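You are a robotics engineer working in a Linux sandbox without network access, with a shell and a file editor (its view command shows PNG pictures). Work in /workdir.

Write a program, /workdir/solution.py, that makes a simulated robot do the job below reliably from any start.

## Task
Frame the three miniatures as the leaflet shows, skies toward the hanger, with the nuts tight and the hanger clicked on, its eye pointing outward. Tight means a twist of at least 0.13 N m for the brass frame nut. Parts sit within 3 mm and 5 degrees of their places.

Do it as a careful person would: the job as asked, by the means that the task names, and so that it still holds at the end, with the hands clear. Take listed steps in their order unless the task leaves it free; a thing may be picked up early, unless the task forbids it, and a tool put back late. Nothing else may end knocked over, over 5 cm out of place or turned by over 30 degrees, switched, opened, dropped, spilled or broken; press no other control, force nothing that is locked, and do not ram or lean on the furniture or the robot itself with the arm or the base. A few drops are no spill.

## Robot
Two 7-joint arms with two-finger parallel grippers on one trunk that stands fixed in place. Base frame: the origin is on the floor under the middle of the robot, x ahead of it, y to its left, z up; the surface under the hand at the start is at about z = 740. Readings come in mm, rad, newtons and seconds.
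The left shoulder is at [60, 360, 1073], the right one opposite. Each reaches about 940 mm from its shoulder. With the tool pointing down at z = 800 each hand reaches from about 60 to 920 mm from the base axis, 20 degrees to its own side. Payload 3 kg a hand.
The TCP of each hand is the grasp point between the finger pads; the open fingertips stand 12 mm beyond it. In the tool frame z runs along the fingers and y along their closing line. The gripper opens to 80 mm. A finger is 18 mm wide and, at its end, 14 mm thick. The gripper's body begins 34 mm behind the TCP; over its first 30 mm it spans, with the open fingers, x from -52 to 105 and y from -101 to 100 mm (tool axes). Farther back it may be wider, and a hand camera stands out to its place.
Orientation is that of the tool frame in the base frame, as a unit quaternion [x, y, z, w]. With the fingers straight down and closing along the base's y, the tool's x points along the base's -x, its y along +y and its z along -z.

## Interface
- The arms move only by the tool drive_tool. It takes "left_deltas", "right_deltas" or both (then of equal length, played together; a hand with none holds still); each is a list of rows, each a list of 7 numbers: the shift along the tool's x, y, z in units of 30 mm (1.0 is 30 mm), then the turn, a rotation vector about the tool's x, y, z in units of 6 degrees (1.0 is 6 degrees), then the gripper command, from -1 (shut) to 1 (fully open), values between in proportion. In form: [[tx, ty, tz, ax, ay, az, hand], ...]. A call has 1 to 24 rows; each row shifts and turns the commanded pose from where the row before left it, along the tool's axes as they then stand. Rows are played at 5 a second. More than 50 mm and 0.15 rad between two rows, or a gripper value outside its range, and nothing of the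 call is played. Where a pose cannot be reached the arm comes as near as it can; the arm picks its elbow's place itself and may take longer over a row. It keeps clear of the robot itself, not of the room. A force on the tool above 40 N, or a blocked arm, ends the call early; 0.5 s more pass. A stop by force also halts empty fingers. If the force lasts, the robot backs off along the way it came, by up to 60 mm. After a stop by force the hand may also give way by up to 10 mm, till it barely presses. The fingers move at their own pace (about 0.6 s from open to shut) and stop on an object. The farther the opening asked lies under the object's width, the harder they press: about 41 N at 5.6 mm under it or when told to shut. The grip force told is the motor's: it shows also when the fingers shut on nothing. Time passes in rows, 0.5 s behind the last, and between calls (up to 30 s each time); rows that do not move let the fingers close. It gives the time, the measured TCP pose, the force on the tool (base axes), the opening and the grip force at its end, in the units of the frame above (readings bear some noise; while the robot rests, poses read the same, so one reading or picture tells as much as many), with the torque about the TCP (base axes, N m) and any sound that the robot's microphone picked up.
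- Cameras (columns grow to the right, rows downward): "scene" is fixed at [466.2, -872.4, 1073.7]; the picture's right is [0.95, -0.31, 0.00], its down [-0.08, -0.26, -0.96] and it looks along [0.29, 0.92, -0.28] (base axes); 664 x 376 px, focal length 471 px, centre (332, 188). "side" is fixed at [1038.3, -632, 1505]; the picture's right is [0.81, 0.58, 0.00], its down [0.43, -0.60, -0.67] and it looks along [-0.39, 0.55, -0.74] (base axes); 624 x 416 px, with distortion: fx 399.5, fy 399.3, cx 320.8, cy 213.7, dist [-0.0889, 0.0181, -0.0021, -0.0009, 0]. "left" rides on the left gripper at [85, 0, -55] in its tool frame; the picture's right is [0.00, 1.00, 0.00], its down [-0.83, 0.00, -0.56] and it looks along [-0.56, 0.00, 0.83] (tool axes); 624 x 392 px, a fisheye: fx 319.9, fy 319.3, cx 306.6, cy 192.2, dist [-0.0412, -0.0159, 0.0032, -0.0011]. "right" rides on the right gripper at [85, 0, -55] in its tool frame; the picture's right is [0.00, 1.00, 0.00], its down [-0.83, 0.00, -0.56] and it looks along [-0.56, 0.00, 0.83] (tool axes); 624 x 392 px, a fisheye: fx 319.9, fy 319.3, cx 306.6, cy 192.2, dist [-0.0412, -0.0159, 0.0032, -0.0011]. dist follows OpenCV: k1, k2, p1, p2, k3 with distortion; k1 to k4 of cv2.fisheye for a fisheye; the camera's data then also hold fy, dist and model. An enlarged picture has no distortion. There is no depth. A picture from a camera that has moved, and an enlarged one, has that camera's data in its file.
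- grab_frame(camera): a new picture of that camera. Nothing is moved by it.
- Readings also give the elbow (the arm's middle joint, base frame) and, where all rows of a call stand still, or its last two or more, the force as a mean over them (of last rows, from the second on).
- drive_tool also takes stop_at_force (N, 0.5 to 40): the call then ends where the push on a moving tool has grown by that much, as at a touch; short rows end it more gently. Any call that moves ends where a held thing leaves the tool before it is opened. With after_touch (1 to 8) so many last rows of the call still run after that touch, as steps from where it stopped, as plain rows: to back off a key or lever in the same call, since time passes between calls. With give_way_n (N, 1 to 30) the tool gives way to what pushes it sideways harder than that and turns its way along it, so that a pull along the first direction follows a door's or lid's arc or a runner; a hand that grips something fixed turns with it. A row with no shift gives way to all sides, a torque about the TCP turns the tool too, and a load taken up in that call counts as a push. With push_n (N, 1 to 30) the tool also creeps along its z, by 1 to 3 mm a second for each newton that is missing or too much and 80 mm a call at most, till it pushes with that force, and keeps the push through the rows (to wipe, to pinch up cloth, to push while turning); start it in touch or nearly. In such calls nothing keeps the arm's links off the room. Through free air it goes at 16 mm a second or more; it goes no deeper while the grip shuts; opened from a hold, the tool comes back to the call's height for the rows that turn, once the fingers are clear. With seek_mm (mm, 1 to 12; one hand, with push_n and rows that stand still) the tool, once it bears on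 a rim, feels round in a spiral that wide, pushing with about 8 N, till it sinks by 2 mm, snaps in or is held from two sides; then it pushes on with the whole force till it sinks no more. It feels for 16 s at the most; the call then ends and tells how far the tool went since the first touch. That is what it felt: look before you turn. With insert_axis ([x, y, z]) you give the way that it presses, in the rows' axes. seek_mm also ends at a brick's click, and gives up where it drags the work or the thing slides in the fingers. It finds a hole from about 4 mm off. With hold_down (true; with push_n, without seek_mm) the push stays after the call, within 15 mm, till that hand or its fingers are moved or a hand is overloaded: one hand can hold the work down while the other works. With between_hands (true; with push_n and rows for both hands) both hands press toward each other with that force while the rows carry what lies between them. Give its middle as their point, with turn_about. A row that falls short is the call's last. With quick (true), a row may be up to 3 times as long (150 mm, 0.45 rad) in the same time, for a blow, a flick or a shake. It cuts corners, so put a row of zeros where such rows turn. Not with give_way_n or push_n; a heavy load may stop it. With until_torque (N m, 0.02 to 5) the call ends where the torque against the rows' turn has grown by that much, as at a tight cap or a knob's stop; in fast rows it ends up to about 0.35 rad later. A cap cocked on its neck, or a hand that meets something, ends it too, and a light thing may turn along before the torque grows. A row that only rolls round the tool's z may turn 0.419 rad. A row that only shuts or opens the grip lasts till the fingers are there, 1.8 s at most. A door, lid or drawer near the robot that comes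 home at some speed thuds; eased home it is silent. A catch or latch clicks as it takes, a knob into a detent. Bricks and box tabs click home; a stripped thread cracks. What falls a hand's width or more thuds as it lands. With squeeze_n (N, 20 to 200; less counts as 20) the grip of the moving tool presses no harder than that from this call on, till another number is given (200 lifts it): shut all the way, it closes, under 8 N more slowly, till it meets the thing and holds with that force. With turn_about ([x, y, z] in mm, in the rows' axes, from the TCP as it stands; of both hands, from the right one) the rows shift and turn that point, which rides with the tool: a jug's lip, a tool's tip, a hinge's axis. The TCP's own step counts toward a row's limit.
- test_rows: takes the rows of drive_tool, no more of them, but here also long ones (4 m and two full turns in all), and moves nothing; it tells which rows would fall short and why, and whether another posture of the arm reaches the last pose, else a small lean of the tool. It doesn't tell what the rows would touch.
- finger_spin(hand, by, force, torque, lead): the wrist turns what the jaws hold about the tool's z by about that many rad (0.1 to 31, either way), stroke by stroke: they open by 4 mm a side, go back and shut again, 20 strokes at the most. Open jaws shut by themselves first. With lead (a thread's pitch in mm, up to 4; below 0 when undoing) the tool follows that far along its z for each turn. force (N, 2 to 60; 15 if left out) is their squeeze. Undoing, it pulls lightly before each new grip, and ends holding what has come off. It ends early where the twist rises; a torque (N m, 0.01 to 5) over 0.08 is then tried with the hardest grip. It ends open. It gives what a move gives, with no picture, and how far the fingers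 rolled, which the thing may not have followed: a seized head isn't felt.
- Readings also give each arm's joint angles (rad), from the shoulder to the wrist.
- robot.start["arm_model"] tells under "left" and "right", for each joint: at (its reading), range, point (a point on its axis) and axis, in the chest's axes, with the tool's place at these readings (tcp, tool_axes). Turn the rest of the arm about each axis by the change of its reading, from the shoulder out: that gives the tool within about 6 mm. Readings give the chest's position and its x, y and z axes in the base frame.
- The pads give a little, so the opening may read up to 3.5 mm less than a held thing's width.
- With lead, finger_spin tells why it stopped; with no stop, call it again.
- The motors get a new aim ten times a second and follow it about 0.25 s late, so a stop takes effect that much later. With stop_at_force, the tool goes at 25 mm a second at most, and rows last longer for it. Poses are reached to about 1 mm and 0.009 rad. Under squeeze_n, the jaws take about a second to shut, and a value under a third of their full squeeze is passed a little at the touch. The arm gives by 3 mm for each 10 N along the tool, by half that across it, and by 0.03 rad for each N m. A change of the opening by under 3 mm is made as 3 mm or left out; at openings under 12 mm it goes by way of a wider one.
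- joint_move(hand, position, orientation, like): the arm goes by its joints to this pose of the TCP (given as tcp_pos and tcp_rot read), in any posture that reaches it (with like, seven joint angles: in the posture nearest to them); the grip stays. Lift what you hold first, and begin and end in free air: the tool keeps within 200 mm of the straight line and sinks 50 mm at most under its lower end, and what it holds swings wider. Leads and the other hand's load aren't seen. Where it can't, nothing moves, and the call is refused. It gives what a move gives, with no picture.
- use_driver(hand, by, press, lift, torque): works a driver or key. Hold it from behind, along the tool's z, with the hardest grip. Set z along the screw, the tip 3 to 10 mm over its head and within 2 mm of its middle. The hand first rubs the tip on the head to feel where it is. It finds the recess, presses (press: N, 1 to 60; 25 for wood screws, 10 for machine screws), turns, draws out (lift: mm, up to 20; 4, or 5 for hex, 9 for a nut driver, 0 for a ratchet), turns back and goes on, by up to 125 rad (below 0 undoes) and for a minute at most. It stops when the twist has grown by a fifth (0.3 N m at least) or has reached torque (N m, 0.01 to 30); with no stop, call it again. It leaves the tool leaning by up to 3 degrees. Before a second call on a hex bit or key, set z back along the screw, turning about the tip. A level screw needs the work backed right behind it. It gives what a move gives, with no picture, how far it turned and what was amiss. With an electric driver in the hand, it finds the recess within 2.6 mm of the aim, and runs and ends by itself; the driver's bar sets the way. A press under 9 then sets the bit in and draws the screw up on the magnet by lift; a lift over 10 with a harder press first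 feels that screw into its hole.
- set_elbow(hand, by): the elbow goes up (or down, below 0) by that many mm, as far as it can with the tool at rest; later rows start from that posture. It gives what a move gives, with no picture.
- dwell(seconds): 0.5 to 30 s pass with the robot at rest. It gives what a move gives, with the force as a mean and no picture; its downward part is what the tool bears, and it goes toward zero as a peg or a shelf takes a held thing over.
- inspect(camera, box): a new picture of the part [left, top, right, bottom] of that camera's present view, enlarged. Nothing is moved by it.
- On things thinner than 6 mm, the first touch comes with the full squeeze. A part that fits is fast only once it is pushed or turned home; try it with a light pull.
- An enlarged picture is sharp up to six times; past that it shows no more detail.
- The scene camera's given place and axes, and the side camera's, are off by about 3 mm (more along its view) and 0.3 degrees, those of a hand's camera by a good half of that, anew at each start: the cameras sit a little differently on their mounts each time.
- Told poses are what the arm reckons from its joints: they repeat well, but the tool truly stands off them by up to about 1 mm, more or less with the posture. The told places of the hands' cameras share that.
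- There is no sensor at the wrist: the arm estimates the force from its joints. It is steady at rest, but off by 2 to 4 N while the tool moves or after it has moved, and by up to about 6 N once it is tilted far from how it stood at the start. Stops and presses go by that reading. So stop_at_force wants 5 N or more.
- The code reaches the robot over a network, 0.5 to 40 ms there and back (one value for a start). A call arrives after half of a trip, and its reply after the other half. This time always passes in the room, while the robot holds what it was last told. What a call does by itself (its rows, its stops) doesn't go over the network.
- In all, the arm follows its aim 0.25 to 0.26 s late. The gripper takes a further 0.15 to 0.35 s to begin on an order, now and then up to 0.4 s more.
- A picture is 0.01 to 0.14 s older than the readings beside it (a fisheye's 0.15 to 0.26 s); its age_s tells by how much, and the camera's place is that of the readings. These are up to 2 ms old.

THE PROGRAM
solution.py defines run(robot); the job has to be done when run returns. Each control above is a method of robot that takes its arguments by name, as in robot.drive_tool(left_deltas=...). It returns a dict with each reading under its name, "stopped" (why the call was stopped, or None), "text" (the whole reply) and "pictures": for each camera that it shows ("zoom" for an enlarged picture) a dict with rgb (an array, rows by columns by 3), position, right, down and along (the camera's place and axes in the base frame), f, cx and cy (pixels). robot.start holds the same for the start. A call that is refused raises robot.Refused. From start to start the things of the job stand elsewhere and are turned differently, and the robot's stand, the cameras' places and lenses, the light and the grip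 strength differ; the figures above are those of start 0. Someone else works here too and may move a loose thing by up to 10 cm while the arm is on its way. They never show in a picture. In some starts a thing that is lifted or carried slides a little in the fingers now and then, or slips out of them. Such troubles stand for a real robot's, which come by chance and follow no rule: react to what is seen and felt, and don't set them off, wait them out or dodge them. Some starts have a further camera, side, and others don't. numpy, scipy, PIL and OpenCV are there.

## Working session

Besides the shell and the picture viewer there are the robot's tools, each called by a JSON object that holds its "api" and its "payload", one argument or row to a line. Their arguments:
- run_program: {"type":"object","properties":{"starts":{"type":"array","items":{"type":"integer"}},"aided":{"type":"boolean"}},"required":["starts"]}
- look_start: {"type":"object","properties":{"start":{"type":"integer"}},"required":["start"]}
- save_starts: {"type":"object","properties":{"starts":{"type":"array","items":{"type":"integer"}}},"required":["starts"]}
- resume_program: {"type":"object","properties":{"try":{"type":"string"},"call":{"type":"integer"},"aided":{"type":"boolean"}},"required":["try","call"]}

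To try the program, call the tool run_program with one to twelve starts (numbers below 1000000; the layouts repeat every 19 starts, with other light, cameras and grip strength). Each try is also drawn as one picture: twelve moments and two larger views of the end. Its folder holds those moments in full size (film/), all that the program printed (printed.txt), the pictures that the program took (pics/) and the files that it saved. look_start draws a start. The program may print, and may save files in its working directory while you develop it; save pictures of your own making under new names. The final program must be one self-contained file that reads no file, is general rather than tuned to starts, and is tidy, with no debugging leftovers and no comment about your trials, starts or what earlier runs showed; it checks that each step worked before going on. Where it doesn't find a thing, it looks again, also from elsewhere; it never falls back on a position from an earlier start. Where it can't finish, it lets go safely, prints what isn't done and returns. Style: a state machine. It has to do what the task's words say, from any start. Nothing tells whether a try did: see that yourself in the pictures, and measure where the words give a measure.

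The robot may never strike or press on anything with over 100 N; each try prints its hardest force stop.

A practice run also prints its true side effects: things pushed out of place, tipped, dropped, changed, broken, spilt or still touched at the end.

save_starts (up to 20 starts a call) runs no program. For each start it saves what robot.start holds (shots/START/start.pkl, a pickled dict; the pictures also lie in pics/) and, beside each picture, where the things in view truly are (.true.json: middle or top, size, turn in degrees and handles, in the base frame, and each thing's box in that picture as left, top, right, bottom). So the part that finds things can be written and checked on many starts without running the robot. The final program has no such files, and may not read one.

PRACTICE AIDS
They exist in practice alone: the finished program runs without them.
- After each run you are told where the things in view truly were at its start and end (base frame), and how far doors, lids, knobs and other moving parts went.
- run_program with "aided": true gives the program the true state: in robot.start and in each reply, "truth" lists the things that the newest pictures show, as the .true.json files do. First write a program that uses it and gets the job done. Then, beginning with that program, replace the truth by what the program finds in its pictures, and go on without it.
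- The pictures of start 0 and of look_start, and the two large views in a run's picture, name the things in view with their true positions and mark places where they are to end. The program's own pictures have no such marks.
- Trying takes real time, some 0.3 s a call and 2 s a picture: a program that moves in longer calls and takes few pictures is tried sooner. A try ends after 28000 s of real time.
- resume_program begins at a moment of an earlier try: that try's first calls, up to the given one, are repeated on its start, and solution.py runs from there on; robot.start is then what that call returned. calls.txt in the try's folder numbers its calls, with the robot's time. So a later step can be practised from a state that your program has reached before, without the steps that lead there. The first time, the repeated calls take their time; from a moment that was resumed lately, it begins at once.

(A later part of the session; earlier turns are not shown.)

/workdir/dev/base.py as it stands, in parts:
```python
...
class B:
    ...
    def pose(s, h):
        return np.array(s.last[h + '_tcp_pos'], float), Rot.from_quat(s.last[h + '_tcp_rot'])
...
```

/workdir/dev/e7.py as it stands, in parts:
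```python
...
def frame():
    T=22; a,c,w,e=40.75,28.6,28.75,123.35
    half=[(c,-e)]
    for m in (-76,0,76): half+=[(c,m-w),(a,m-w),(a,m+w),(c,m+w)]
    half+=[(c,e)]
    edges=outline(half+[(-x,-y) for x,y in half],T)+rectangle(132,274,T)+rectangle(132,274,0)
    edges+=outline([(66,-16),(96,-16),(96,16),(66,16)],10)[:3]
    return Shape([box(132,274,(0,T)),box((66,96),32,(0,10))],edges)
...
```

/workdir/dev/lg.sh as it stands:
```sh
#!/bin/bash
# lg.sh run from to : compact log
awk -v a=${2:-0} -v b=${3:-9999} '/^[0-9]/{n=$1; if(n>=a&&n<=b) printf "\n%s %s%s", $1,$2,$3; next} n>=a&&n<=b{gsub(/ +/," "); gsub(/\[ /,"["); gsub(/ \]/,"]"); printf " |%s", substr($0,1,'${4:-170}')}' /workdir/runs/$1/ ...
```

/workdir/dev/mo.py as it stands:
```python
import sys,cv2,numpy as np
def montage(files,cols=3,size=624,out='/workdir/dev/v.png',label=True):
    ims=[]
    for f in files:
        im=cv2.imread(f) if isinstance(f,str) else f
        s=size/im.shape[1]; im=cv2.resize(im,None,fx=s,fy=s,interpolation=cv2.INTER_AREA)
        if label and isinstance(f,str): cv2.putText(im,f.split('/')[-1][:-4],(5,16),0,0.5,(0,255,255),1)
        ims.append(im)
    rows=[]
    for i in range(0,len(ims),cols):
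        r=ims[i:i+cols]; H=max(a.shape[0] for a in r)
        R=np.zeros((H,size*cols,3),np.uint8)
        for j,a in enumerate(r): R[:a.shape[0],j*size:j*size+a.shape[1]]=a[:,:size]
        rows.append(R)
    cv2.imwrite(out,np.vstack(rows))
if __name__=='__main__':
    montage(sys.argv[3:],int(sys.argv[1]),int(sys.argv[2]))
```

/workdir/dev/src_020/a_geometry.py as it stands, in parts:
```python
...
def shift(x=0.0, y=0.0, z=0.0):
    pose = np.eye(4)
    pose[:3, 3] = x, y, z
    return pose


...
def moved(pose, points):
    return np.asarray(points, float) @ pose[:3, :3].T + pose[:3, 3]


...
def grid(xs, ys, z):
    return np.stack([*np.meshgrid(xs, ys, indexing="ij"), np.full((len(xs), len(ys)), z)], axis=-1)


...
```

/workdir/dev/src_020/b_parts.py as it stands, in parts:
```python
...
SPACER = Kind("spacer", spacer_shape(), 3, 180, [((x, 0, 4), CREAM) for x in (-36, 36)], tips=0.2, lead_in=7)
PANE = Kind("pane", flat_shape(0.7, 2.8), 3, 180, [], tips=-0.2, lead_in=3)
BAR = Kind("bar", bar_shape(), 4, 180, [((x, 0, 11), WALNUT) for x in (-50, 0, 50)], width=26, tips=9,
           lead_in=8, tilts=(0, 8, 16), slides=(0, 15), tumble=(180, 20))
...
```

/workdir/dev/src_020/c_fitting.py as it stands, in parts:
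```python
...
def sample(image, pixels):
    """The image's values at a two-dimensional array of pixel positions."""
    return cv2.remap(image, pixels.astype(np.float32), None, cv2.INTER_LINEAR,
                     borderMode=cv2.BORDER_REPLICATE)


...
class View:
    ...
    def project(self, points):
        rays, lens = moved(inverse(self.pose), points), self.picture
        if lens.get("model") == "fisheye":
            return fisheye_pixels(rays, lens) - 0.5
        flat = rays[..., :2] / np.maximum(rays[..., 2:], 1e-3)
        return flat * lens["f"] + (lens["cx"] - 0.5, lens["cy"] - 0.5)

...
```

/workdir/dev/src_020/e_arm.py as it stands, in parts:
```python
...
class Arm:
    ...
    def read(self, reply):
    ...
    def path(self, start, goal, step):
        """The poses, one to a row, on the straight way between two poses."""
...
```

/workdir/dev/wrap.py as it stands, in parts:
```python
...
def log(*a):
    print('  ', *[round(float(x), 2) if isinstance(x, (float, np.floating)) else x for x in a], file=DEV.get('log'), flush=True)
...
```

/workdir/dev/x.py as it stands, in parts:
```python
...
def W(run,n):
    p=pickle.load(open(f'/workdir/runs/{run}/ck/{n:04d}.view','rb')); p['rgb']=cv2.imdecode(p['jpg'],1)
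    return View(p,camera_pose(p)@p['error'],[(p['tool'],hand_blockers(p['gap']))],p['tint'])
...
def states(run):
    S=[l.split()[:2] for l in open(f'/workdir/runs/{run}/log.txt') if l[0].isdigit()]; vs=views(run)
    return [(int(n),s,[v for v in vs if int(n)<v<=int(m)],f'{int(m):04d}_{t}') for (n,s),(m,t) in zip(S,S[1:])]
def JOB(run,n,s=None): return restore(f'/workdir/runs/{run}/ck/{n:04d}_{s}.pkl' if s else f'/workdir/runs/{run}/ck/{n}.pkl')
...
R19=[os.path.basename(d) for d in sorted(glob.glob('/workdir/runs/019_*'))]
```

```bash
cd /workdir; for s in 35 40; do n=$(grep -B30 -m1 "did not come tight" runs/020_start$s/log.txt | grep -E "^[0-9]+ plan" | tail -1 | cut -d' ' -f1); grep -B24 -A14 -m1 "did not come tight" runs/020_start$s/log.txt | cut -c1-170; echo; done
```

```text
   settle 1 [-0.36 -0.22 -0.32] -0.21
   grasp 33 [-0.16 -0.02  0.38] 
420 carry [17] t=1114 real=1634
420 align [17] t=1114 real=1634
   held 0.82 [ 0.06  0.03 -0.51] [0.06 0.03 0.  ]
   frame 0.68 [-0.75  1.8 ] 742.65 [ 0.19 -0.2 ] 5.81
   held 0.92 [0.2  0.43 0.79] [0.03 0.03 0.  ]
   post 0.78 [-0.08  0.3   0.03]
424 insert [17] t=1125 real=1668
   settle 1 [-0.21  0.14  0.45] -0.08
   insert nut [ 0.49 -0.06  6.55] -0.08 0.41 stopped in row 8
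427 tighten [17] t=1133 real=1677
   spin 3.14 : 18.85 strokes: 7
   spin 0.74 : 19.007 strokes: 7
   spin 3.04 : 0.192 strokes: 2 stopped: the twist at the wrist rose to the torque asked for
   wring 0.13 20 -0.07
   spin 2.64 : 6.632 strokes: 9 stopped: the twist at the wrist rose to the torque asked for
   wring 0.08 20 -0.08
   spin 0.44 : 0.384 strokes: 2 stopped: the twist at the wrist rose to the torque asked for
   wring 0.08 20 -0.09
   spin 1.14 : 1.414 strokes: 4 stopped: the twist at the wrist rose to the torque asked for
   wring 0.03 20 -0.07
   spin 2.04 : 5.672 strokes: 7 stopped: the twist at the wrist rose to the torque asked for
   wring 0.03 20 -0.09
   SETBACK the nut did not come tight
554 recover [17] t=1566 real=2347
555 survey [17] t=1568 real=2348
   survey 0.36 ('fram', 591, 83, 743, 6, 0.36) ('nut', 470, -158, 741, 0, 1.13) ('hang', 365, -73, 742, -3, 0.74)
573 plan [17] t=1598 real=2447
   pick left nut [ 469.68 -158.5   756.27] -105.0 0.0 583.23 0.8 None
573 look [17] t=1598 real=2448
   examine nut 0.94 [-0.45  0.7  -1.  ] [ 469.23 -157.8   739.88] 0.67
575 grasp [17] t=1634 real=2462
   settle 1 [-0.03  0.19 -0.05] -0.21
   grasp 33 [ 0.07  0.39 -0.65] 
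582 carry [17] t=1645 real=2469
582 align [17] t=1645 real=2469
   held 0.77 [-0.07 -0.1   0.15] [-0.03  0.25  0.  ]
   frame 0.66 [-1.79  7.01] 743.33 [ 0.38 -0.05] 6.11

   settle 0 [ 0.06  0.4  -0.41] -0.16
   grasp 24.5 [ 0.06  0.2  -0.41] 
434 carry [15] t=890 real=1204
434 align [15] t=890 real=1204
   held 0.84 [ 0.15 -0.31  0.09] [0.04 0.6  0.  ]
   frame 0.65 [-0.38  0.69] 742.33 [-0.18  0.58] -169.11
   held 0.9 [-0.31  0.31  0.23] [ 0.13 -0.26  0.  ]
   post 0.78 [ 1.33 -0.25  0.06]
438 insert [15] t=897 real=1217
   settle 1 [-0.06  0.18  0.3 ] -0.02
   insert nut [-0.46  0.18  6.9 ] 0.07 0.89 stopped in row 1
441 tighten [15] t=904 real=1225
   spin 4.47 : 18.675 strokes: 7
   spin -0.73 : 19.007 strokes: 7
   spin 2.07 : 0.035 strokes: 2 stopped: the twist at the wrist rose to the torque asked for
   wring 0.12 20 0.01
   spin 0.67 : 0.035 strokes: 2 stopped: the twist at the wrist rose to the torque asked for
   wring 0.07 20 -0.04
   spin 1.07 : 0.035 strokes: 2 stopped: the twist at the wrist rose to the torque asked for
   wring 0.1 20 -0.02
   spin 1.07 : 0.035 strokes: 2 stopped: the twist at the wrist rose to the torque asked for
   wring 0.14 20 -0.01
   spin 0.97 : 0.035 strokes: 2 stopped: the twist at the wrist rose to the torque asked for
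   wring 0.13 20 -0.01
   SETBACK the nut did not come tight
567 recover [15] t=1227 real=1759
568 survey [15] t=1229 real=1760
   survey 0.7 ('fram', 701, 121, 743, -171, 0.7) ('nut', 745, -198, 741, 0, 1.15) ('nut', 626, -36, 741, 0, 1.01) ('nut', 669, 41, 741, 0, 0.74) ('hang', 676, -122, 742, 
588 plan [15] t=1262 real=1862
   pick right nut [626.45 -35.75 756.28] 75.0 0.0 575.15 0.8 None
588 look [15] t=1262 real=1865
   examine nut 0.81 [ 0.93  1.64 -0.94] [627.38 -34.11 739.94] 0.84
591 grasp [15] t=1298 real=1921
   settle 1 [-0.23 -0.49 -0.27] -0.21
   grasp 33 [-0.53 -0.49 -0.57] 
598 carry [15] t=1327 real=1938
598 align [15] t=1327 real=1938
   held 0.72 [ 0.53 -0.12 -0.07] [-0.08  0.67  0.  ]
   frame 0.73 [-1.55 -0.98] 742.36 [-0.02  0.38] -170.85
```

```bash
cd /workdir && python3 - <<'E'
import glob,re,ast,numpy as np
def calls(r):
    o={}
    for l in open(f'runs/{r}/log_calls.txt'):
        m=re.match(r'(\d+) (\w+) (left|right) (\[.*?\]) (\[.*?\]) (\[.*?\]) (\S+) q (\[.*?\])(.*)',l)
        if m: o[int(m[1])]=(m[2],m[3],*[ast.literal_eval(m[k]) for k in (4,5,6,7,8)],m[9])
    return o
for r,a,b in (('020_start35',427,480),('020_start40',441,494)):
    c=calls(r); print(r,' '.join(f"{'S' if c[n][0][0]=='f' else ''}{c[n][4][2]:.2f}"+(f'/g{c[n][5]:.0f}' if c[n][5]>22 else '') for n in range(a,b) if n in c))
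    print(' '.join(f"{c[n][5]:.1f}" for n in range(a,b) if n in c))
for f in sorted(glob.glob('runs/020_*/log.txt')):
    print(f[5:16],' | '.join(l.strip()[6:] for l in open(f) if l.startswith('   wring'))[:200])
E
```

```text
020_start35 -0.16 S-0.05/g32 -0.18/g32 -0.20/g32 S-0.17/g32 -0.12/g32 -0.18/g32 S-0.33/g32 -0.27/g32 -0.30 -0.25 -0.36 -0.10 -0.12 0.11 0.01 -0.12 -0.07 -0.14 -0.14 -0.01 0.12 -0.01 -0.01 -0.15 -0.18 -0.12 -0.05 0.16 0.00 -0.10/g32 S-0.05/g32 -0.08/g32 -0.10 0.00 -0.07 -0.05 -0.05 -0.12 0.00 -0.10 0.03 -0.05 -0.10 -0.46 -0.15 -0.04 -0.04 0.05 -0.18 -0.26 -0.16 -0.08
19.9 31.9 31.9 31.9 31.9 31.9 31.9 31.9 31.9 19.9 19.9 19.9 19.6 19.6 19.6 19.9 19.9 20.2 19.9 19.9 19.6 19.6 19.9 20.2 19.9 19.6 19.6 19.6 19.9 19.9 31.9 31.9 31.9 19.6 19.9 19.9 19.9 19.9 19.6 19.6 19.6 19.9 20.2 19.9 19.9 19.6 19.9 19.9 20.2 19.9 19.6 19.6 19.6
020_start40 -0.09 S-0.12/g32 -0.18/g32 -0.13/g32 S-0.14/g32 -0.11/g32 -0.12/g32 S-0.13/g32 -0.12/g32 -0.18 -0.12 0.01 0.05 0.03 0.09 -0.04 -0.05 0.01 0.12 0.14 0.00 -0.05 -0.12 -0.06 0.08 0.04 0.01 0.01 -0.02 0.09 -0.08/g32 S-0.15/g32 -0.14/g32 -0.18 -0.16 0.00 0.02 -0.04 -0.01 -0.08 -0.07 -0.07 -0.08 0.03 0.07 0.04 -0.08 -0.21 -0.04 0.09 -0.05 0.02 0.00
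19.9 31.8 31.8 31.8 32.2 32.2 32.2 31.8 31.8 19.8 19.6 19.6 19.8 19.9 20.1 19.9 19.8 19.6 19.6 19.9 20.1 19.9 19.8 19.6 19.6 19.8 19.9 20.1 19.9 19.6 31.6 31.9 31.9 20.1 19.9 19.6 19.6 19.8 19.9 20.1 19.9 19.8 19.6 19.6 19.9 20.1 19.9 19.8 19.6 19.8 19.9 20.1 19.9
020_start22 0.25 20 0.08 | 0.35 11 0.25 | 0.34 5 0.29 | 0.33 9 0.22
020_start25 0.28 20 0.11 | 0.22 20 0.09 | 0.42 16 0.25 | 0.21 20 0.09
020_start27 0.32 20 0.09 | 0.32 20 0.15 | 0.36 7 0.22 | 0.36 5 0.3
020_start28 0.29 20 0.12 | 0.33 4 0.26 | 0.3 20 0.11 | 0.31 20 0.17
020_start29 0.34 7 0.25 | 0.37 4 0.34 | 0.33 10 0.24 | 0.41 3 0.41
020_start30 0.32 20 0.13 | 0.35 10 0.16 | 0.14 20 -0.01 | 0.21 20 0.02 | 0.31 20 0.11
020_start31 0.2 20 0.01 | 0.16 20 0.02 | 0.18 20 -0.0 | 0.13 20 -0.03 | 0.09 20 -0.08 | 0.1 20 -0.01 | 0.22 20 0.02
020_start32 0.34 5 0.27 | 0.31 20 0.1 | 0.35 12 0.22 | 0.3 20 0.11
020_start33 
020_start35 0.33 10 0.2 | 0.24 20 0.12 | 0.13 20 -0.07 | 0.08 20 -0.08 | 0.08 20 -0.09 | 0.03 20 -0.07 | 0.03 20 -0.09 | 0.19 20 -0.01
020_start36 0.33 5 0.28 | 0.26 20 0.15 | 0.36 10 0.23 | 0.34 3 0.34
020_start40 0.12 20 0.01 | 0.07 20 -0.04 | 0.1 20 -0.02 | 0.14 20 -0.01 | 0.13 20 -0.01 | 0.22 20 0.07 | 0.22 20 0.1
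```

```bash
cd /workdir; ls dev/e*.py | xargs grep -l "wring\|torque" ; grep -n "finger_spin" runs/020_start40/log_calls.txt | head -4 | cut -c1-520
```

```text
dev/e7.py
dev/e8.py
dev/e9.py
374:442 finger_spin left [666.3, 37.6, 793.5] [0.5, -0.4, 0.3] [0.03, 0.06, -0.12] 31.8 q [-6, 56, 42] fingers rolled: 18.675 | strokes: 7
377:445 finger_spin left [663.6, 38.3, 788.3] [1.5, -0.7, 0.8] [0.13, 0.08, -0.14] 32.2 q [-3, 54, 36] fingers rolled: 19.007 | strokes: 7
380:448 finger_spin left [663.7, 38.4, 791.1] [0.5, -0.2, 1.7] [0.03, -0.03, -0.13] 31.8 q [23, 46, 5] fingers rolled: 0.035 | strokes: 2 | stopped: the twist at the wrist rose to the torque asked for
404:472 finger_spin left [663.6, 38.2, 789.7] [0.1, 0.3, 1.9] [-0.07, 0.02, -0.15] 31.9 q [8, 49, 23] fingers rolled: 0.035 | strokes: 2 | stopped: the twist at the wrist rose to the torque asked for
```

```bash
cd /workdir && python3 - <<'E'
import glob,re
out=[]
for f in sorted(glob.glob('runs/0[12][0679]_*/log.txt')):
    tot=None
    for l in open(f):
        if ' tighten ' in l: tot=0
        elif l.startswith('   spin') and tot is not None:
            m=re.search(r': ([\d.]+) strokes',l)
            if not m: continue
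            tot+=float(m[1])
            if 'stopped' in l: out.append(round(tot)); tot=None
        elif l.startswith('   wring') and tot is not None: out.append(-round(tot)); tot=None
import collections; print(sorted(collections.Counter(out).items()))
E
grep -h "insert hanger\|press\ \[\|check hanger" runs/020_*/log.txt | grep -v "^[0-9]" | cut -c1-100 | head -9;  dev/lg.sh 020_start33 150 520 100 | sed 's/| settle[^|]*//; s/| held[^|]*//; s/| frame[^|]*//'| cut -c1-200
```

```text
[(-48, 2), (-44, 1), (-43, 1), (-42, 4), (38, 64), (39, 6), (40, 3), (41, 2), (42, 1), (43, 1), (44, 1), (46, 1)]
   insert hanger [0.81 0.17 0.92] 0.04 0.11 stopped in row 1
   check hanger 0.9 [-0.13 -0.14  0.79] [-0.08  0.47 -0.12] 0.34
   press [ 1.2  -0.11  0.43] [-4.3  2.  21.6] heard: snap
   insert hanger [-0.05 -0.44  0.17] -0.08 0.65 stopped in row 1
   check hanger 0.91 [0.35 0.   0.12] [ 0.1   0.55 -0.36] 0.28
   press [-0.16  0.3  -0.79] [-2.4  0.7 21.5] heard: snap
   insert hanger [0.69 0.06 0.73] -0.29 0.62 stopped in row 1
   check hanger 0.91 [-1.01  0.26  1.4 ] [-0.17  0.08 -0.6 ] 0.33
   press [-0.    0.01  1.07] [-6.   1.2 25.1] heard: snap
150 plan[6] | pick left pane [777.44 380.32 762.62] -0.86 0.0 637.99 0.8 None
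150 look[6] | examine pane 0.96 [0.33 -0.84 1.93] [777.12 381.16 752.35] 0.28
152 grasp[6] | grasp 68.0 [0.12 -0.06 -0.07] 
158 align[6] 
160 insert[6] | rim 2.87 | insert pane [0.79 -0.03 1.47] -0.11 0.5 stopped in row 9
171 align[6] | SETBACK the pane slipped out of the fingers
174 seek[6] | examine pane 0.56 [-4.91 16.5 26.16] [721.58 242.53 785.21] 37.72
177 seek[6] | examine pane 0.46 [-0.46 -0.45 -1.82] [725.37 225.22 760.29] 0.68 | examine pane 0 [0. 0. 0.] [772.49 327.29 773.05] 39.73
181 seek[6] | examine pane 0.7 [-0.39 -0.22 -1.62] [726.51 225.8 758.34] 0.19
184 seek[6] | examine pane 0.47 [-9. -13.8 8.3] [859.97 226.09 787.72] 42.66 | examine pane 0.29 [16.02 8.72 -5.92] [862.56 216.12 784.25] 35.45 | examine pane 0.44 [1.17 3.68 6.89] [858.06 260.84 779
189 seek[6] | examine pane 0.33 [0.58 0.21 0.31] [845.66 316.31 773.02] 37.78
192 seek[6] | examine pane 0.51 [-0.11 2.99 0.16] [578.72 313.11 772.58] 57.62 | examine pane 0.51 [-0.55 0.85 -4.96] [585.6 307.56 756.28] 22.48 | examine pane 0.47 [11.7 12.35 4.83] [576.97 311.96 7
197 seek[6] | examine pane 0.57 [0.01 1.15 -2.79] [583.84 306.08 761.4] 28.29 | examine pane 0.56 [0.06 1.89 -0.29] [590.72 303.64 746.3] 8.85 | examine pane 0.6 [-10.42 -10.84 -38.46] [588.66 303.82 
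202 seek[6] 
204 seek[6] | examine pane 0.57 [1.17 -0.79 0.77] [725.54 224.71 762.33] 4.36 | examine pane 0.38 [-3.46 15.58 -5.88] [875.04 32.8 749.29] 16.34
208 survey[6] | survey 0.79 ('fram', 725, 150, 743, 0, 0.79) ('rail', 593, 135, 742, 91, 1.15) ('nut', 695, -258, 7
227 plan[6] | pick left pane [776.73 460.41 764.13] 0.31 0.0 643.68 0.8 None
227 look[6] | examine pane 0.98 [0.62 0.65 0.59] [777.34 461.06 752.52] 0.3
229 grasp[6] | grasp 68.0 [1.01 -0.65 0.07] 
234 align[6] 
236 insert[6] | rim 2.9 | insert pane [0.02 0.11 2.3] 0.07 0.26 stopped in row 9
245 align[6] 
247 insert[6] | rim 2.79 | insert pane [0.17 -0.14 2.39] -0.09 0.15 stopped in row 8
253 align[6] 
255 insert[6] | rim 2.83 | insert pane [-0.21 -0.24 2.33] -0.11 0.13 stopped in row 8
261 align[6] 
263 insert[6] | rim 2.66 | insert pane [1. -0.16 2.06] 0.02 0.11 stopped in row 9
273 align[6] 
275 insert[6] | SETBACK the pane slipped out of the fingers
278 seek[6] | examine pane 0.58 [1.66 -1.2 -2.05] [726.41 227.73 761.99] 2.06 | examine pane 0.4 [-1.06 -3.96 -1.79] [628.82 291.22 760.84] 50.54
282 seek[6] | examine pane 0.9 [-0.26 -0.49 -0.96] [724.52 228.56 765.87] 0.73
285 plan[6] | pick left pane [724.3 227.97 778.89] 0.07 0.0 595.51 0.8 None
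285 look[6] | examine pane 0.93 [-0.96 -1.5 -2.29] [725.26 229.46 764.4] 0.22
287 grasp[6] | grasp 68.0 [0.3 -0.07 0.01] 
292 align[6] 
294 insert[6] | SETBACK the pane slipped out of the fingers
297 seek[6] | examine pane 0.96 [0.76 -0.05 -6.32] [728. 229.75 762.05] 0.81
300 plan[6] | pick left pane [728.09 229.74 774.04] -0.12 0.0 599.58 -2.5 None
300 look[6] | examine pane 0.97 [-3.11 0.43 0.74] [724.98 230.18 762.58] 0.68
302 grasp[6] | grasp 68.0 [-0.01 0.39 0.57] 
309 align[6] 
311 insert[6] | rim 2.28 | insert pane [0.42 -0.23 1.68] -0.16 0.23 stopped in row 9
316 align[6] 
318 insert[6] | rim 2.01 | insert pane [0.61 -0.04 1.61] -0.14 0.28 stopped in row 1
323 align[6] 
325 insert[6] | rim 2.26 | insert pane [0.03 -0.52 1.66] 0.1 0.24 stopped in row 1
331 align[6] 
333 insert[6] | rim 2.41 | insert pane [0.86 -0.3 1.51] -0.1 0.24 stopped in row 9
341 align[6] 
343 insert[6] | rim 1.98 | insert pane [0.05 0.7 1.48] -0.11 0.1 stopped in row 9
350 align[6] 
352 insert[6] | rim 2.21 | insert pane [0.61 -0.83 1.71] 0.12 0.17 stopped in row 9
359 set_down[6] | set_down [681.85 -62.36 753.13] 0.0 -0.03
364 plan[6] | pick left pane [684.5 -61.79 752.2] 0.29 0.0 675.05 0.8 None
364 look[6] | examine pane 0.8 [-0.54 -0.36 0.14] [683.97 -62.15 740.14] 0.24
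366 grasp[6] | grasp 68.0 [0.53 -0.34 2.12]  | SETBACK the fingers landed on something beside the pane
372 seek[6] | examine pane 1.0 [2.07 5.57 -12.88] [683.64 -62.03 740.2] 1.05
375 plan[6] | pick left pane [683.86 -62.86 750.68] -179.96 0.0 675.38 0.8 None
375 look[6] | examine pane 0.98 [0.77 -0.92 0.92] [683.09 -61.94 739.39] 0.63
377 grasp[6] | grasp 68.0 [0.69 -0.57 3.25] stopped in row 10 (l | SETBACK the fingers landed on something beside the pane
381 seek[6] | examine pane 0.9 [10.53 0.11 -19.95] [684.36 -62.23 740.11] 0.87
385 plan[6] | pick right pane [684.57 -62.15 754.95] 90.03 0.0 614.1 0.8 [25. 0.]
385 look[6] | examine pane 1.04 [-0.76 0.49 0.8] [683.81 -61.65 740.54] 0.6
394 seek[6] | examine pane 1.09 [-1.4 -0.12 -1.9] [704.95 -61.93 739.96] 0.87
397 plan[6] | SETBACK the work makes no headway
398 survey[6] | survey 0.77 ('fram', 725, 148, 744, 0, 0.77) ('pane', 705, -62, 740, 180, 9.0) ('rail', 593, 134, 7
417 plan[6] | pick left pane [705.08 -61.91 752.11] -0.0 0.0 692.03 0.8 None
417 look[6] | examine pane 0.97 [0.48 0.19 0.68] [704.6 -62.1 740.58] 0.32
420 grasp[6] | grasp 68.0 [0.21 -0.29 1.36] 
430 align[6] | SETBACK the pane slipped out of the fingers
433 seek[6] | examine pane 0.97 [0.06 -1.54 -0.36] [709.76 18.86 764.41] 1.5
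436 plan[6] | pick left pane [709.82 18.54 776.6] -0.12 1.5 655.2 0.8 None
436 look[6] | examine pane 1.0 [0.09 2. 0.2] [709.67 16.85 764.56] 0.25
438 grasp[6] | grasp 68.0 [0.11 -0.32 -0.48] 
443 align[6] 
445 insert[6] | rim 3.13 | insert pane [0.12 -0.18 2.83] 0.21 0.3 stopped in row 7
452 align[6] 
454 insert[6] | rim 2.97 | insert pane [-0.03 0.09 2.77] 0.01 0.24 stopped in row 8
463 align[6] 
465 insert[6] | rim 3.21 | insert pane [-0.06 -0.53 2.71] -0.14 0.16 stopped in row 9
471 align[6] 
473 insert[6] | rim 3.21 | insert pane [1.27 -0.17 2.71] 0.27 0.32 stopped in row 7
481 align[6] 
483 insert[6] | rim 3.11 | insert pane [0.2 0.45 2.81] 0.14 0.26 stopped in row 8
491 align[6] 
493 insert[6] | rim 2.91 | insert pane [0.61 -0.68 2.61] -0.28 0.16 stopped in row 1
502 set_down[6] | set_down [684.33 -62.14 751.93] 0.0 1.17
508 plan[6] | pick left pane [596.41 303.97 763.85] 0.17 0.0 462.57 0.8 None
508 look[6] | examine pane 0.47 [20.71 -17.95 12.82] [617.17 286.09 764.47] 20.59 | SETBACK the pane is not where it was seen
511 survey[6] | survey 0.63 ('fram', 726, 148, 743, 0, 0.63) ('rail', 594, 134, 739, 92, 1.15) ('nut', 538, -91, 74grep: warning: stray \ before white space
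```

```bash
cd /workdir && cat > dev/slips.py <<'E'
import glob,re,ast,sys,numpy as np
def calls(r):
    o={}
    for l in open(f'{r}/log_calls.txt'):
        m=re.match(r'(\d+) (\w+) (left|right) (\[.*?\]) (\[.*?\]) (\[.*?\]) (\S+) (q \[.*?\])?(.*)',l)
        if m: o[int(m[1])]=(m[2],m[3],*[ast.literal_eval(m[k]) for k in (4,5,6,7)],m[9])
    return o
if __name__=='__main__':
  for r in sorted(glob.glob('runs/'+sys.argv[1])):
    c=calls(r); Ls=open(r+'/log.txt').read().split('\n')
    for i,l in enumerate(Ls):
        if 'slipped' in l and 'INJECT' not in Ls[i-1]:
            n=int(Ls[i+1].split()[0]); st=[x for x in Ls[:i] if x[0].isdigit()]
            g=[x for x in st if 'grasp' in x][-1]
            if n>1300: continue
            print(r[5:],n,l.split()[2],st[-1].split()[1],'since grasp',n-int(g.split()[0]),' '.join(f"z{c[k][2][2]:.0f}/g{c[k][5]:.1f}" for k in range(n-4,n+1) if k in c),c[n][6][:70])
E
python3 dev/slips.py '0[12][0679]_*'
```

```text
016_start39 272 bar grasp since grasp 8 z776/g38.2 z762/g38.2 z761/g38.2 z761/g25.2 z791/g0.0 stopped in row 6 (right hand): the held thing left the tool; the comma
016_start39 302 bar align since grasp 8 z776/g37.8 z760/g37.8 z760/g25.2 z791/g25.2 z830/g0.0 stopped in row 6 (right hand): the held thing left the tool; the comma
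016_start45 48 blue align since grasp 6 z780/g67.7 z766/g67.7 z766/g54.7 z796/g54.7 z829/g0.0 stopped in row 7 (left hand): the held thing left the tool; the comman
016_start47 68 orange align since grasp 8 z766/g67.7 z766/g67.7 z765/g54.7 z795/g54.7 z830/g0.0 stopped in row 9 (left hand): the held thing left the tool; the comman
016_start51 31 pink align since grasp 7 z779/g68.0 z764/g68.0 z764/g54.7 z795/g54.7 z811/g0.0 stopped in row 12 (left hand): the held thing left the tool; the comma
016_start54 115 spacer align since grasp 6 z779/g62.7 z764/g62.7 z764/g54.8 z794/g54.8 z814/g0.0 stopped in row 16 (left hand): the held thing left the tool; the comma
017_start11 31 pink align since grasp 7 z779/g60.1 z766/g60.1 z765/g54.8 z796/g54.8 z808/g0.0 stopped in row 9 (left hand): the held thing left the tool; the comman
017_start13 48 blue align since grasp 7 z780/g67.8 z766/g67.8 z766/g54.8 z796/g54.8 z810/g26.5 stopped in row 12 (left hand): the held thing left the tool; the comma
019_start21 738 nut grasp since grasp 6 z771/g33.2 z771/g33.2 z756/g33.2 z756/g19.9 z786/g0.0  stopped in row 6 (left hand): the held thing left the tool; the comma
019_start45 166 pane insert since grasp 12 z779/g54.7 z776/g54.7 z780/g54.7 z780/g54.7 z784/g0.0  stopped in row 3 (left hand): the held thing left the tool; the comma
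019_start51 65 orange align since grasp 6 z780/g67.6 z765/g67.6 z765/g54.7 z795/g54.7 z810/g28.1  stopped in row 7 (left hand): the held thing left the tool; the comma
019_start54 153 pane align since grasp 8 z765/g67.8 z764/g67.8 z764/g54.8 z794/g54.8 z809/g0.0  stopped in row 5 (left hand): the held thing left the tool; the comma
019_start54 205 pane grasp since grasp 7 z756/g60.1 z756/g60.1 z756/g60.1 z756/g53.5 z768/g29.3  stops so far: 1, the hardest at 40 N | stopped in row 3 (left hand): 
019_start54 283 pane align since grasp 7 z779/g67.8 z765/g67.8 z765/g54.8 z794/g54.8 z811/g0.0  stops so far: 2, the hardest at 40 N | stopped in row 11 (left hand):
019_start54 539 nut align since grasp 7 z769/g32.8 z756/g32.8 z756/g20.0 z785/g20.0 z805/g0.0  stops so far: 2, the hardest at 40 N | stopped in row 5 (right hand):
019_start6 194 spacer set_down since grasp 8 z758/g68.0 z757/g68.0 z757/g54.2 z787/g54.2 z810/g23.5  stopped in row 7 (left hand): the held thing left the tool; the comma
019_start6 332 pane align since grasp 7 z779/g67.9 z764/g67.9 z764/g54.9 z794/g54.9 z818/g44.9  stopped in row 11 (left hand): the held thing left the tool; the comm
020_start28 150 pane align since grasp 7 z778/g62.7 z763/g62.7 z763/g54.7 z793/g54.7 z816/g25.8  stopped in row 8 (left hand): the held thing left the tool; the comma
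020_start29 184 pane align since grasp 6 z779/g67.8 z764/g67.8 z764/g54.7 z793/g54.7 z814/g0.0  stopped in row 11 (left hand): the held thing left the tool; the comm
020_start31 68 orange align since grasp 6 z780/g67.8 z765/g67.8 z765/g54.9 z795/g54.9 z810/g44.7  stopped in row 4 (left hand): the held thing left the tool; the comma
020_start31 114 spacer grasp since grasp 6 z778/g67.8 z765/g67.8 z764/g67.8 z765/g54.9 z795/g44.7  stopped in row 6 (left hand): the held thing left the tool; the comma
020_start31 179 pane insert since grasp 12 z780/g54.9 z776/g54.9 z780/g54.9 z780/g54.9 z782/g44.7  stopped in row 4 (left hand): the held thing left the tool; the comma
020_start31 335 pane align since grasp 7 z766/g67.8 z752/g67.8 z752/g54.9 z782/g54.9 z814/g0.0  stopped in row 8 (left hand): the held thing left the tool; the comma
020_start31 948 nut grasp since grasp 7 z770/g32.7 z770/g32.7 z756/g32.7 z756/g19.8 z786/g0.0  stops so far: 1, the hardest at 40 N | stopped in row 6 (right hand):
020_start33 126 spacer align since grasp 8 z780/g67.9 z765/g67.9 z765/g54.8 z794/g54.8 z811/g0.0  stopped in row 15 (left hand): the held thing left the tool; the comm
020_start33 172 pane align since grasp 20 z781/g54.8 z781/g54.8 z775/g54.8 z805/g54.8 z818/g21.5  stopped in row 4 (left hand): the held thing left the tool; the comma
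020_start33 276 pane insert since grasp 47 z776/g54.8 z806/g54.8 z818/g54.8 z781/g44.7  stopped in row 5 (left hand): the held thing left the tool; the comma
020_start33 295 pane insert since grasp 8 z777/g54.8 z807/g54.8 z820/g54.8 z781/g44.7  stopped in row 5 (left hand): the held thing left the tool; the comma
020_start33 431 pane align since grasp 11 z754/g67.9 z754/g67.9 z753/g54.8 z780/g54.8 z813/g0.0  stopped in row 7 (left hand): the held thing left the tool; the comma
020_start36 208 pane insert since grasp 13 z777/g55.0 z780/g55.0 z781/g55.0 z781/g55.0 z781/g0.0  stopped in row 4 (left hand): the held thing left the tool; the comma
```

```bash
cd /workdir && python3 - <<'E'
import glob,re,numpy as np,collections
D=[];M=collections.Counter();N=collections.Counter()
for f in sorted(glob.glob('runs/0[12][069]_*/log.txt')):
    Ls=open(f).read().split('\n'); row=[]
    for i,l in enumerate(Ls):
        if l.startswith('   rim'): rim=float(l.split()[1])
        if l.startswith('   insert pane'):
            z=[float(x) for x in re.search(r'\[(.*?)\]',l)[1].split()]; row.append(f'{rim:.1f}/{rim-z[2]:.1f}'+('' if rim-z[2]>1.5 else '*')); D.append(rim-z[2])
        if l.startswith('   insert') and int([x for x in Ls[:i] if x[0].isdigit()][-1].split()[0])<560:
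            k=l.split()[1]; N[k]+=1; M[k]+= Ls[i+1].split()[1] not in('release','tighten')
    print(f[5:16],' '.join(row[:12]))
print(np.histogram(D,np.arange(-.5,4,.25))[0]); print({k:(M[k],N[k]) for k in N})
E
cat > dev/t.py <<'E'
exec(open('/workdir/dev/x.py').read())
import collections; O=collections.defaultdict(list)
def face(view,pose):
    face = grid(np.arange(-36, 36, 0.7), np.arange(-24, 24, 0.7), 3.0)
    rgb, near = sample(view.image, view.project(moved(pose, face))) + 5, np.ones((7, 7))
    return np.percentile(cv2.erode(rgb.min(axis=2), near) / cv2.dilate(rgb.max(axis=2), near), (1.5, 10, 50))
for r in [os.path.basename(d) for d in sorted(glob.glob('runs/020_*'))]+R19:
    for n,s,vs,nx in states(r):
        if s=='check' and vs and 'tick' in nx:
            j=JOB(r,nx); k,seat=j.step
            if k in (SPACER,PANE): O[k.name,seat[1,3]].append(face(W(r,vs[0]),j.scene.frame.pose@shift(0,seat[1,3],19)))
            if k is BAR: break
for k in sorted(O): print(k,len(O[k]),np.min(O[k],0),np.max(O[k],0))
E
OMP_NUM_THREADS=1 python3 dev/t.py 2>&1 | grep -v Deprec
```

```text
('pane', np.float64(-76.0)) 19 [0.39 0.4  0.45] [0.54 0.56 0.61]
('pane', np.float64(0.0)) 20 [0.42 0.47 0.6 ] [0.62 0.65 0.74]
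('pane', np.float64(76.0)) 21 [0.43 0.45 0.66] [0.66 0.69 0.81]
('spacer', np.float64(-76.0)) 22 [0.08 0.12 0.14] [0.16 0.18 0.23]
('spacer', np.float64(0.0)) 22 [0.15 0.22 0.39] [0.23 0.27 0.45]
('spacer', np.float64(76.0)) 22 [0.17 0.26 0.53] [0.27 0.38 0.62]Traceback (most recent call last):
  File "<stdin>", line 8, in <module>
NameError: name 'rim' is not defined
```

```bash
cd /workdir && cat > dev/ins.py <<'E'
import glob,re,sys,numpy as np,collections
D=[];M=collections.Counter();N=collections.Counter()
for f in sorted(sum((glob.glob(f'runs/{a}_*/log.txt') for a in sys.argv[1:]),[])):
    Ls=open(f).read().split('\n'); row=[]
    for i,l in enumerate(Ls):
        if l.startswith('   rim'): rim=float(l.split()[1])
        if l.startswith('   insert pane'):
            z=[float(x) for x in re.search(r'\[(.*?)\]',l)[1].split()]; row.append(f'{rim:.1f}/{rim-z[2]:.1f}'+('' if 'release' in Ls[i+1] else '*')); D.append(rim-z[2])
        if l.startswith('   insert') and int([x for x in Ls[:i] if x[0].isdigit()][-1].split()[0])<560:
            k=l.split()[1]; N[k]+=1; M[k]+= Ls[i+1].split()[1] not in('release','tighten')
    print(f[5:16],' '.join(row[:12]))
print(np.histogram(D,np.arange(-.5,4,.25))[0]); print({k:(M[k],N[k]) for k in N})
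E
python3 dev/ins.py 019 020; dev/lg.sh 020_start31 165 620 100 | sed 's/| settle[^|]*//; s/| held[^|]*//; s/| frame[^|]*//'| cut -c1-170 | grep "|" | head -70
```

```text
019_start11 2.6/2.4 2.6/2.2 2.8/3.3
019_start12 2.6/2.8 3.1/3.2
019_start14 2.5/2.7 3.0/2.7 2.8/2.6
019_start21 3.0/2.4 3.9/3.9 2.6/2.6
019_start23 3.1/2.8 2.6/2.6 3.1/-0.1* 3.2/0.4* 3.2/0.3* 3.4/6.9
019_start45 2.8/3.2 3.1/0.6* 3.2/3.6 3.0/2.9
019_start51 3.0/2.8 3.1/4.1 2.9/2.9
019_start54 1.6/3.5 2.6/2.6 2.9/3.6
019_start6/ 2.7/3.2
019_start8/ 2.5/2.2 2.7/2.9 2.6/2.4
020_start22 2.7/3.0 2.6/2.6 2.8/3.0
020_start25 2.7/2.9 3.1/0.6* 2.8/2.5 3.5/3.1
020_start27 2.9/1.7 2.6/3.0 2.5/3.2
020_start28 1.1/1.0* 1.3/1.4* 1.3/1.5* 1.8/1.8 2.8/1.9 2.3/2.0
020_start29 2.7/2.4 2.9/3.3 3.0/2.8
020_start30 2.7/3.0 3.0/2.7 2.4/0.1* 2.7/2.5
020_start31 2.3/-0.2* 2.6/0.4* 2.5/0.4* 2.5/0.2* 2.9/0.4* 2.6/0.4* 2.6/2.8 2.7/3.0 3.5/0.1* 3.7/0.5* 3.7/0.5* 3.4/0.1*
020_start32 3.0/2.8 2.3/3.3 2.9/3.3
020_start33 2.9/1.4* 2.9/0.6* 2.8/0.4* 2.8/0.5* 2.7/0.6* 2.3/0.6* 2.0/0.4* 2.3/0.6* 2.4/0.9* 2.0/0.5* 2.2/0.5* 3.1/0.3*
020_start35 2.7/3.2 2.8/2.4 2.7/2.8
020_start36 2.7/3.5 3.1/3.4 3.9/7.1
020_start40 2.4/2.7 2.8/3.5 3.2/2.8
[ 0  3 11 20 25  6  0  2  2  2  3  5 11 12 12  5  5]
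{'pink': (0, 22), 'blue': (0, 22), 'orange': (0, 22), 'spacer': (1, 67), 'pane': (36, 95), 'bar': (1, 67), 'rail': (0, 27), 'nut': (4, 43), 'hanger': (0, 1)}
165 plan[6] | pick left pane [776.52 369.83 763.27] -3.52 0.0 636.94 0.8 None
165 look[6] | examine pane 1.0 [-1.31 -0.13 1.13] [777.84 369.88 752.2] 0.07
167 grasp[6] | grasp 68.0 [-0.01 0.01 -0.14] 
174 insert[6] | rim 2.66 | SETBACK the pane slipped out of the fingers
181 seek[6] | examine pane 0.72 [2.9 8.5 9.99] [721.6 223.41 771.21] 9.35
184 seek[6] | examine pane 0.83 [-5.4 3.59 12.22] [719.43 228.71 772.5] 5.15 | examine pane 0.97 [-7.63 -0.19 3.07] [726.01 229.23 759.6] 4.0
188 plan[6] | pick left pane [725.66 228.45 771.77] -1.26 4.0 595.16 -2.5 None
188 look[6] | examine pane 0.91 [-3.05 -1.56 6.03] [722.75 227.36 765.43] 4.45
190 grasp[6] | grasp 68.0 [-0.68 -0.52 -0.09]  | SETBACK the fingers did not close on the pane
196 seek[6] | examine pane 0.87 [0.29 -0.43 -0.88] [724.9 232.12 761.87] 4.9
199 plan[6] | pick left pane [724.88 232. 779.97] -91.25 0.0 595.36 -2.5 [-21.65 12.5]
199 look[6] | examine pane 0.86 [-0.09 0.14 1.09] [724.97 231.89 762.94] 2.45
206 seek[6] | examine pane 0.81 [0.2 9.65 -1.18] [724.43 234.31 759.96] 3.13
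209 plan[6] | pick left pane [724.38 234.26 777.76] -178.54 0.0 594.78 0.8 [-21.65 12.5]
209 look[6] | examine pane 0.83 [1.2 -0.24 2.42] [725.54 234. 762.4] 4.62
219 seek[6] | examine pane 0.9 [-4.78 -0.08 -4.46] [725.78 235.36 759.5] 4.35
223 plan[6] | pick left pane [725.76 235.26 777.38] 2.37 0.0 596.0 -2.5 [21.65 12.5]
223 look[6] | examine pane 0.91 [-1.76 -0.18 3.45] [723.99 234.86 762.9] 3.92
231 seek[6] | examine pane 0.58 [0.91 -1.67 -0.43] [725.93 239.32 764.96] 11.18 | examine pane 0.57 [-20.14 -19.32 23.28] [597.56 308.53 757.57] 40.18
237 seek[6] | examine pane 0.89 [0.48 -0.14 -0.83] [726.16 241.75 763.19] 4.32
240 plan[6] | pick left pane [702.43 242.42 775.52] -3.86 4.32 575.54 0.8 None
240 look[6] | examine pane 0.98 [-0.05 -0.3 -0.04] [726.09 241.45 763.12] 4.3
242 grasp[6] | grasp 59.5 [-0.11 0.57 0.32] 
251 insert[6] | rim 2.32 | insert pane [-0.19 0.01 2.52] -0.06 0.16 stopped in row 9
261 insert[6] | rim 2.6 | insert pane [0.48 -0.48 2.2] 0.01 0.27 stopped in row 9
270 insert[6] | rim 2.53 | insert pane [-0.65 -0.15 2.13] 0.0 0.15 stopped in row 9
277 insert[6] | rim 2.48 | insert pane [0.99 -0.19 2.28] 0.19 0.12 stopped in row 9
289 insert[6] | rim 2.85 | insert pane [0.01 0.72 2.45] 0.05 0.22 stopped in row 8
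296 insert[6] | rim 2.64 | insert pane [0.21 -0.41 2.24] 0.05 0.13 stopped in row 9
301 set_down[6] | set_down [506.73 -103.82 752.78] 0.0 0.12
306 plan[6] | pick left pane [774.81 459.06 765.59] -0.08 0.0 641.55 0.8 None
306 look[6] | examine pane 1.0 [1.96 0.36 -1.4] [776.77 459.42 751.99] 0.08
309 grasp[6] | grasp 68.0 [0.66 0.38 -0.15] 
317 insert[6] | rim 2.64 | insert pane [0.53 -0.19 -0.16] 0.11 0.11 stopped in row 1
324 check[6] | check pane 0.99 [-0.32 0.12 -0.17] [0.13 -0.18 0.14] 0.24
326 plan[7] | pick left pane [530.75 -104.91 752.2] -0.42 0.0 584.86 0.8 None
326 look[7] | examine pane 1.0 [0.43 0.56 0.07] [531.19 -104.35 740.07] 0.08
328 grasp[7] | grasp 68.0 [0.35 0.66 -0.11] 
334 align[7] | SETBACK the pane slipped out of the fingers
337 seek[7] | examine pane 0.4 [21.07 -32.81 12.59] [680.5 -37.4 746.32] 7.77 | examine pane 0.45 [-2.1 25.31 1.93] [582.53 -36.1 761.58] 28.64 | examine pane 0.46 [-2.87
342 seek[7] | examine pane 0.95 [-2.52 -32.53 -31.08] [600.88 -9.83 746.93] 13.49
345 plan[7] | pick right pane [612.82 -10.41 752.52] -0.3 0.4 578.23 0.8 None
345 look[7] | examine pane 1.21 [-0.97 0.41 -0.11] [601.85 -10.21 746.72] 13.13
348 grasp[7] | grasp 59.5 [-0.14 0.79 10.48] stopped in row 8 (ri | SETBACK the fingers landed on something beside the pane
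353 seek[7] | examine pane 1.04 [-0.12 -0.11 -0.04] [603.94 -11.29 746.33] 12.96
356 plan[7] | pick right pane [627.7 -12.03 752.42] -0.56 0.43 587.67 0.8 None
356 look[7] | examine pane 1.05 [-0.26 0.29 0.4] [603.68 -11.1 746.78] 12.93
358 grasp[7] | grasp 68.0 [0.02 0.39 1.37]  | SETBACK the fingers did not close on the pane
365 recover[7] | SETBACK the right arm fell short of its goal (out of reach)
367 survey[7] | survey 0.8 ('fram', 724, 150, 742, -1, 0.8) ('nut', 623, -84, 741, 0, 1.12) ('nut', 518, -34, 741, 
386 plan[7] | pick left pane [774.31 556.13 765.96] 3.33 0.0 660.35 0.8 None
386 look[7] | examine pane 1.0 [0.77 0.15 -1.81] [775.06 556.32 751.95] 0.15
389 grasp[7] | grasp 68.0 [0.49 -0.42 0.07] 
398 insert[7] | rim 2.68 | insert pane [0.68 -0.52 -0.32] -0.06 0.21 stopped in row 4
414 check[7] | check pane 0.66 [-0.37 -0.01 -1.86] [-0.19 -0.11 -0.07] 0.85
416 plan[8] | pick left pane [604.53 -18.35 757.66] -2.28 0.0 585.24 -2.5 None
416 look[8] | examine pane 1.0 [-0.68 -1.44 -2.36] [605.27 -16.94 743.1] 12.1
418 plan[8] | SETBACK no hand can get at the pane
423 seek[8] | examine pane 0.5 [-20.37 16.89 15.59] [674.85 -34.32 760.1] 19.81 | examine pane 0.6 [15.78 12.99 14.8] [609.6 51.77 762.85] 43.31 | examine pane 0.43 [17.7
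428 seek[8] | examine pane 0.43 [0.24 0.02 -0.06] [719.56 -49.35 744.11] 15.14 | examine pane 0.36 [-12.12 -3.78 6.41] [713.4 -37.54 762.68] 26.86
434 seek[8] | examine pane 0.49 [-1.56 -16.7 -13.27] [485.28 77.33 739.54] 7.61 | examine pane 0.46 [-16.06 14.11 -12.75] [479.45 82.62 763.6] 20.83
438 seek[8] | examine pane 0.55 [-0.21 -3.15 1.67] [372.14 -131.9 764.76] 40.25 | examine pane 0.66 [3.48 -8.37 16.06] [411.39 -86.44 789.74] 48.44 | examine pane 0.54 [-
443 seek[8] | examine pane 0.3 [-5.74 0.49 -1.86] [635.12 -233.14 753.02] 10.11 | examine pane 0.28 [-17.5 15.09 -5.36] [640.04 -234.17 745.98] 14.13 | examine pane 0.28 
449 seek[8] | examine pane 0.41 [25.61 19.67 7.94] [797.05 -75.66 760.06] 24.52 | examine pane 0.27 [-0.19 0.87 -0.49] [756.07 -157.36 790.98] 74.41
454 survey[8] | survey 0.72 ('fram', 724, 151, 743, 0, 0.72) ('nut', 601, -274, 741, 0, 1.13) ('rail', 589, 146, 73
472 plan[8] | pick left pane [604.76 -19.76 765.92] -2.46 0.0 584.75 0.8 None
472 look[8] | examine pane 1.0 [-1.11 2.59 -7.85] [603.76 -17.13 745.87] 11.65
475 plan[8] | SETBACK no hand can get at the pane
480 seek[8] | examine pane 0.71 [25.67 -8.03 -12.83] [603.23 -17.33 745.83] 12.19 | examine pane 0.69 [-13.06 11.14 -5.48] [604.02 -17.62 745.01] 11.5
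484 seek[8] | examine pane 0.42 [-30.51 -11.51 17.37] [674.41 -35.7 789.66] 82.31 | examine pane 0.45 [12.8 -12.04 13.] [873.41 61.96 770.83] 24.56 | examine pane 0.43 [-
```

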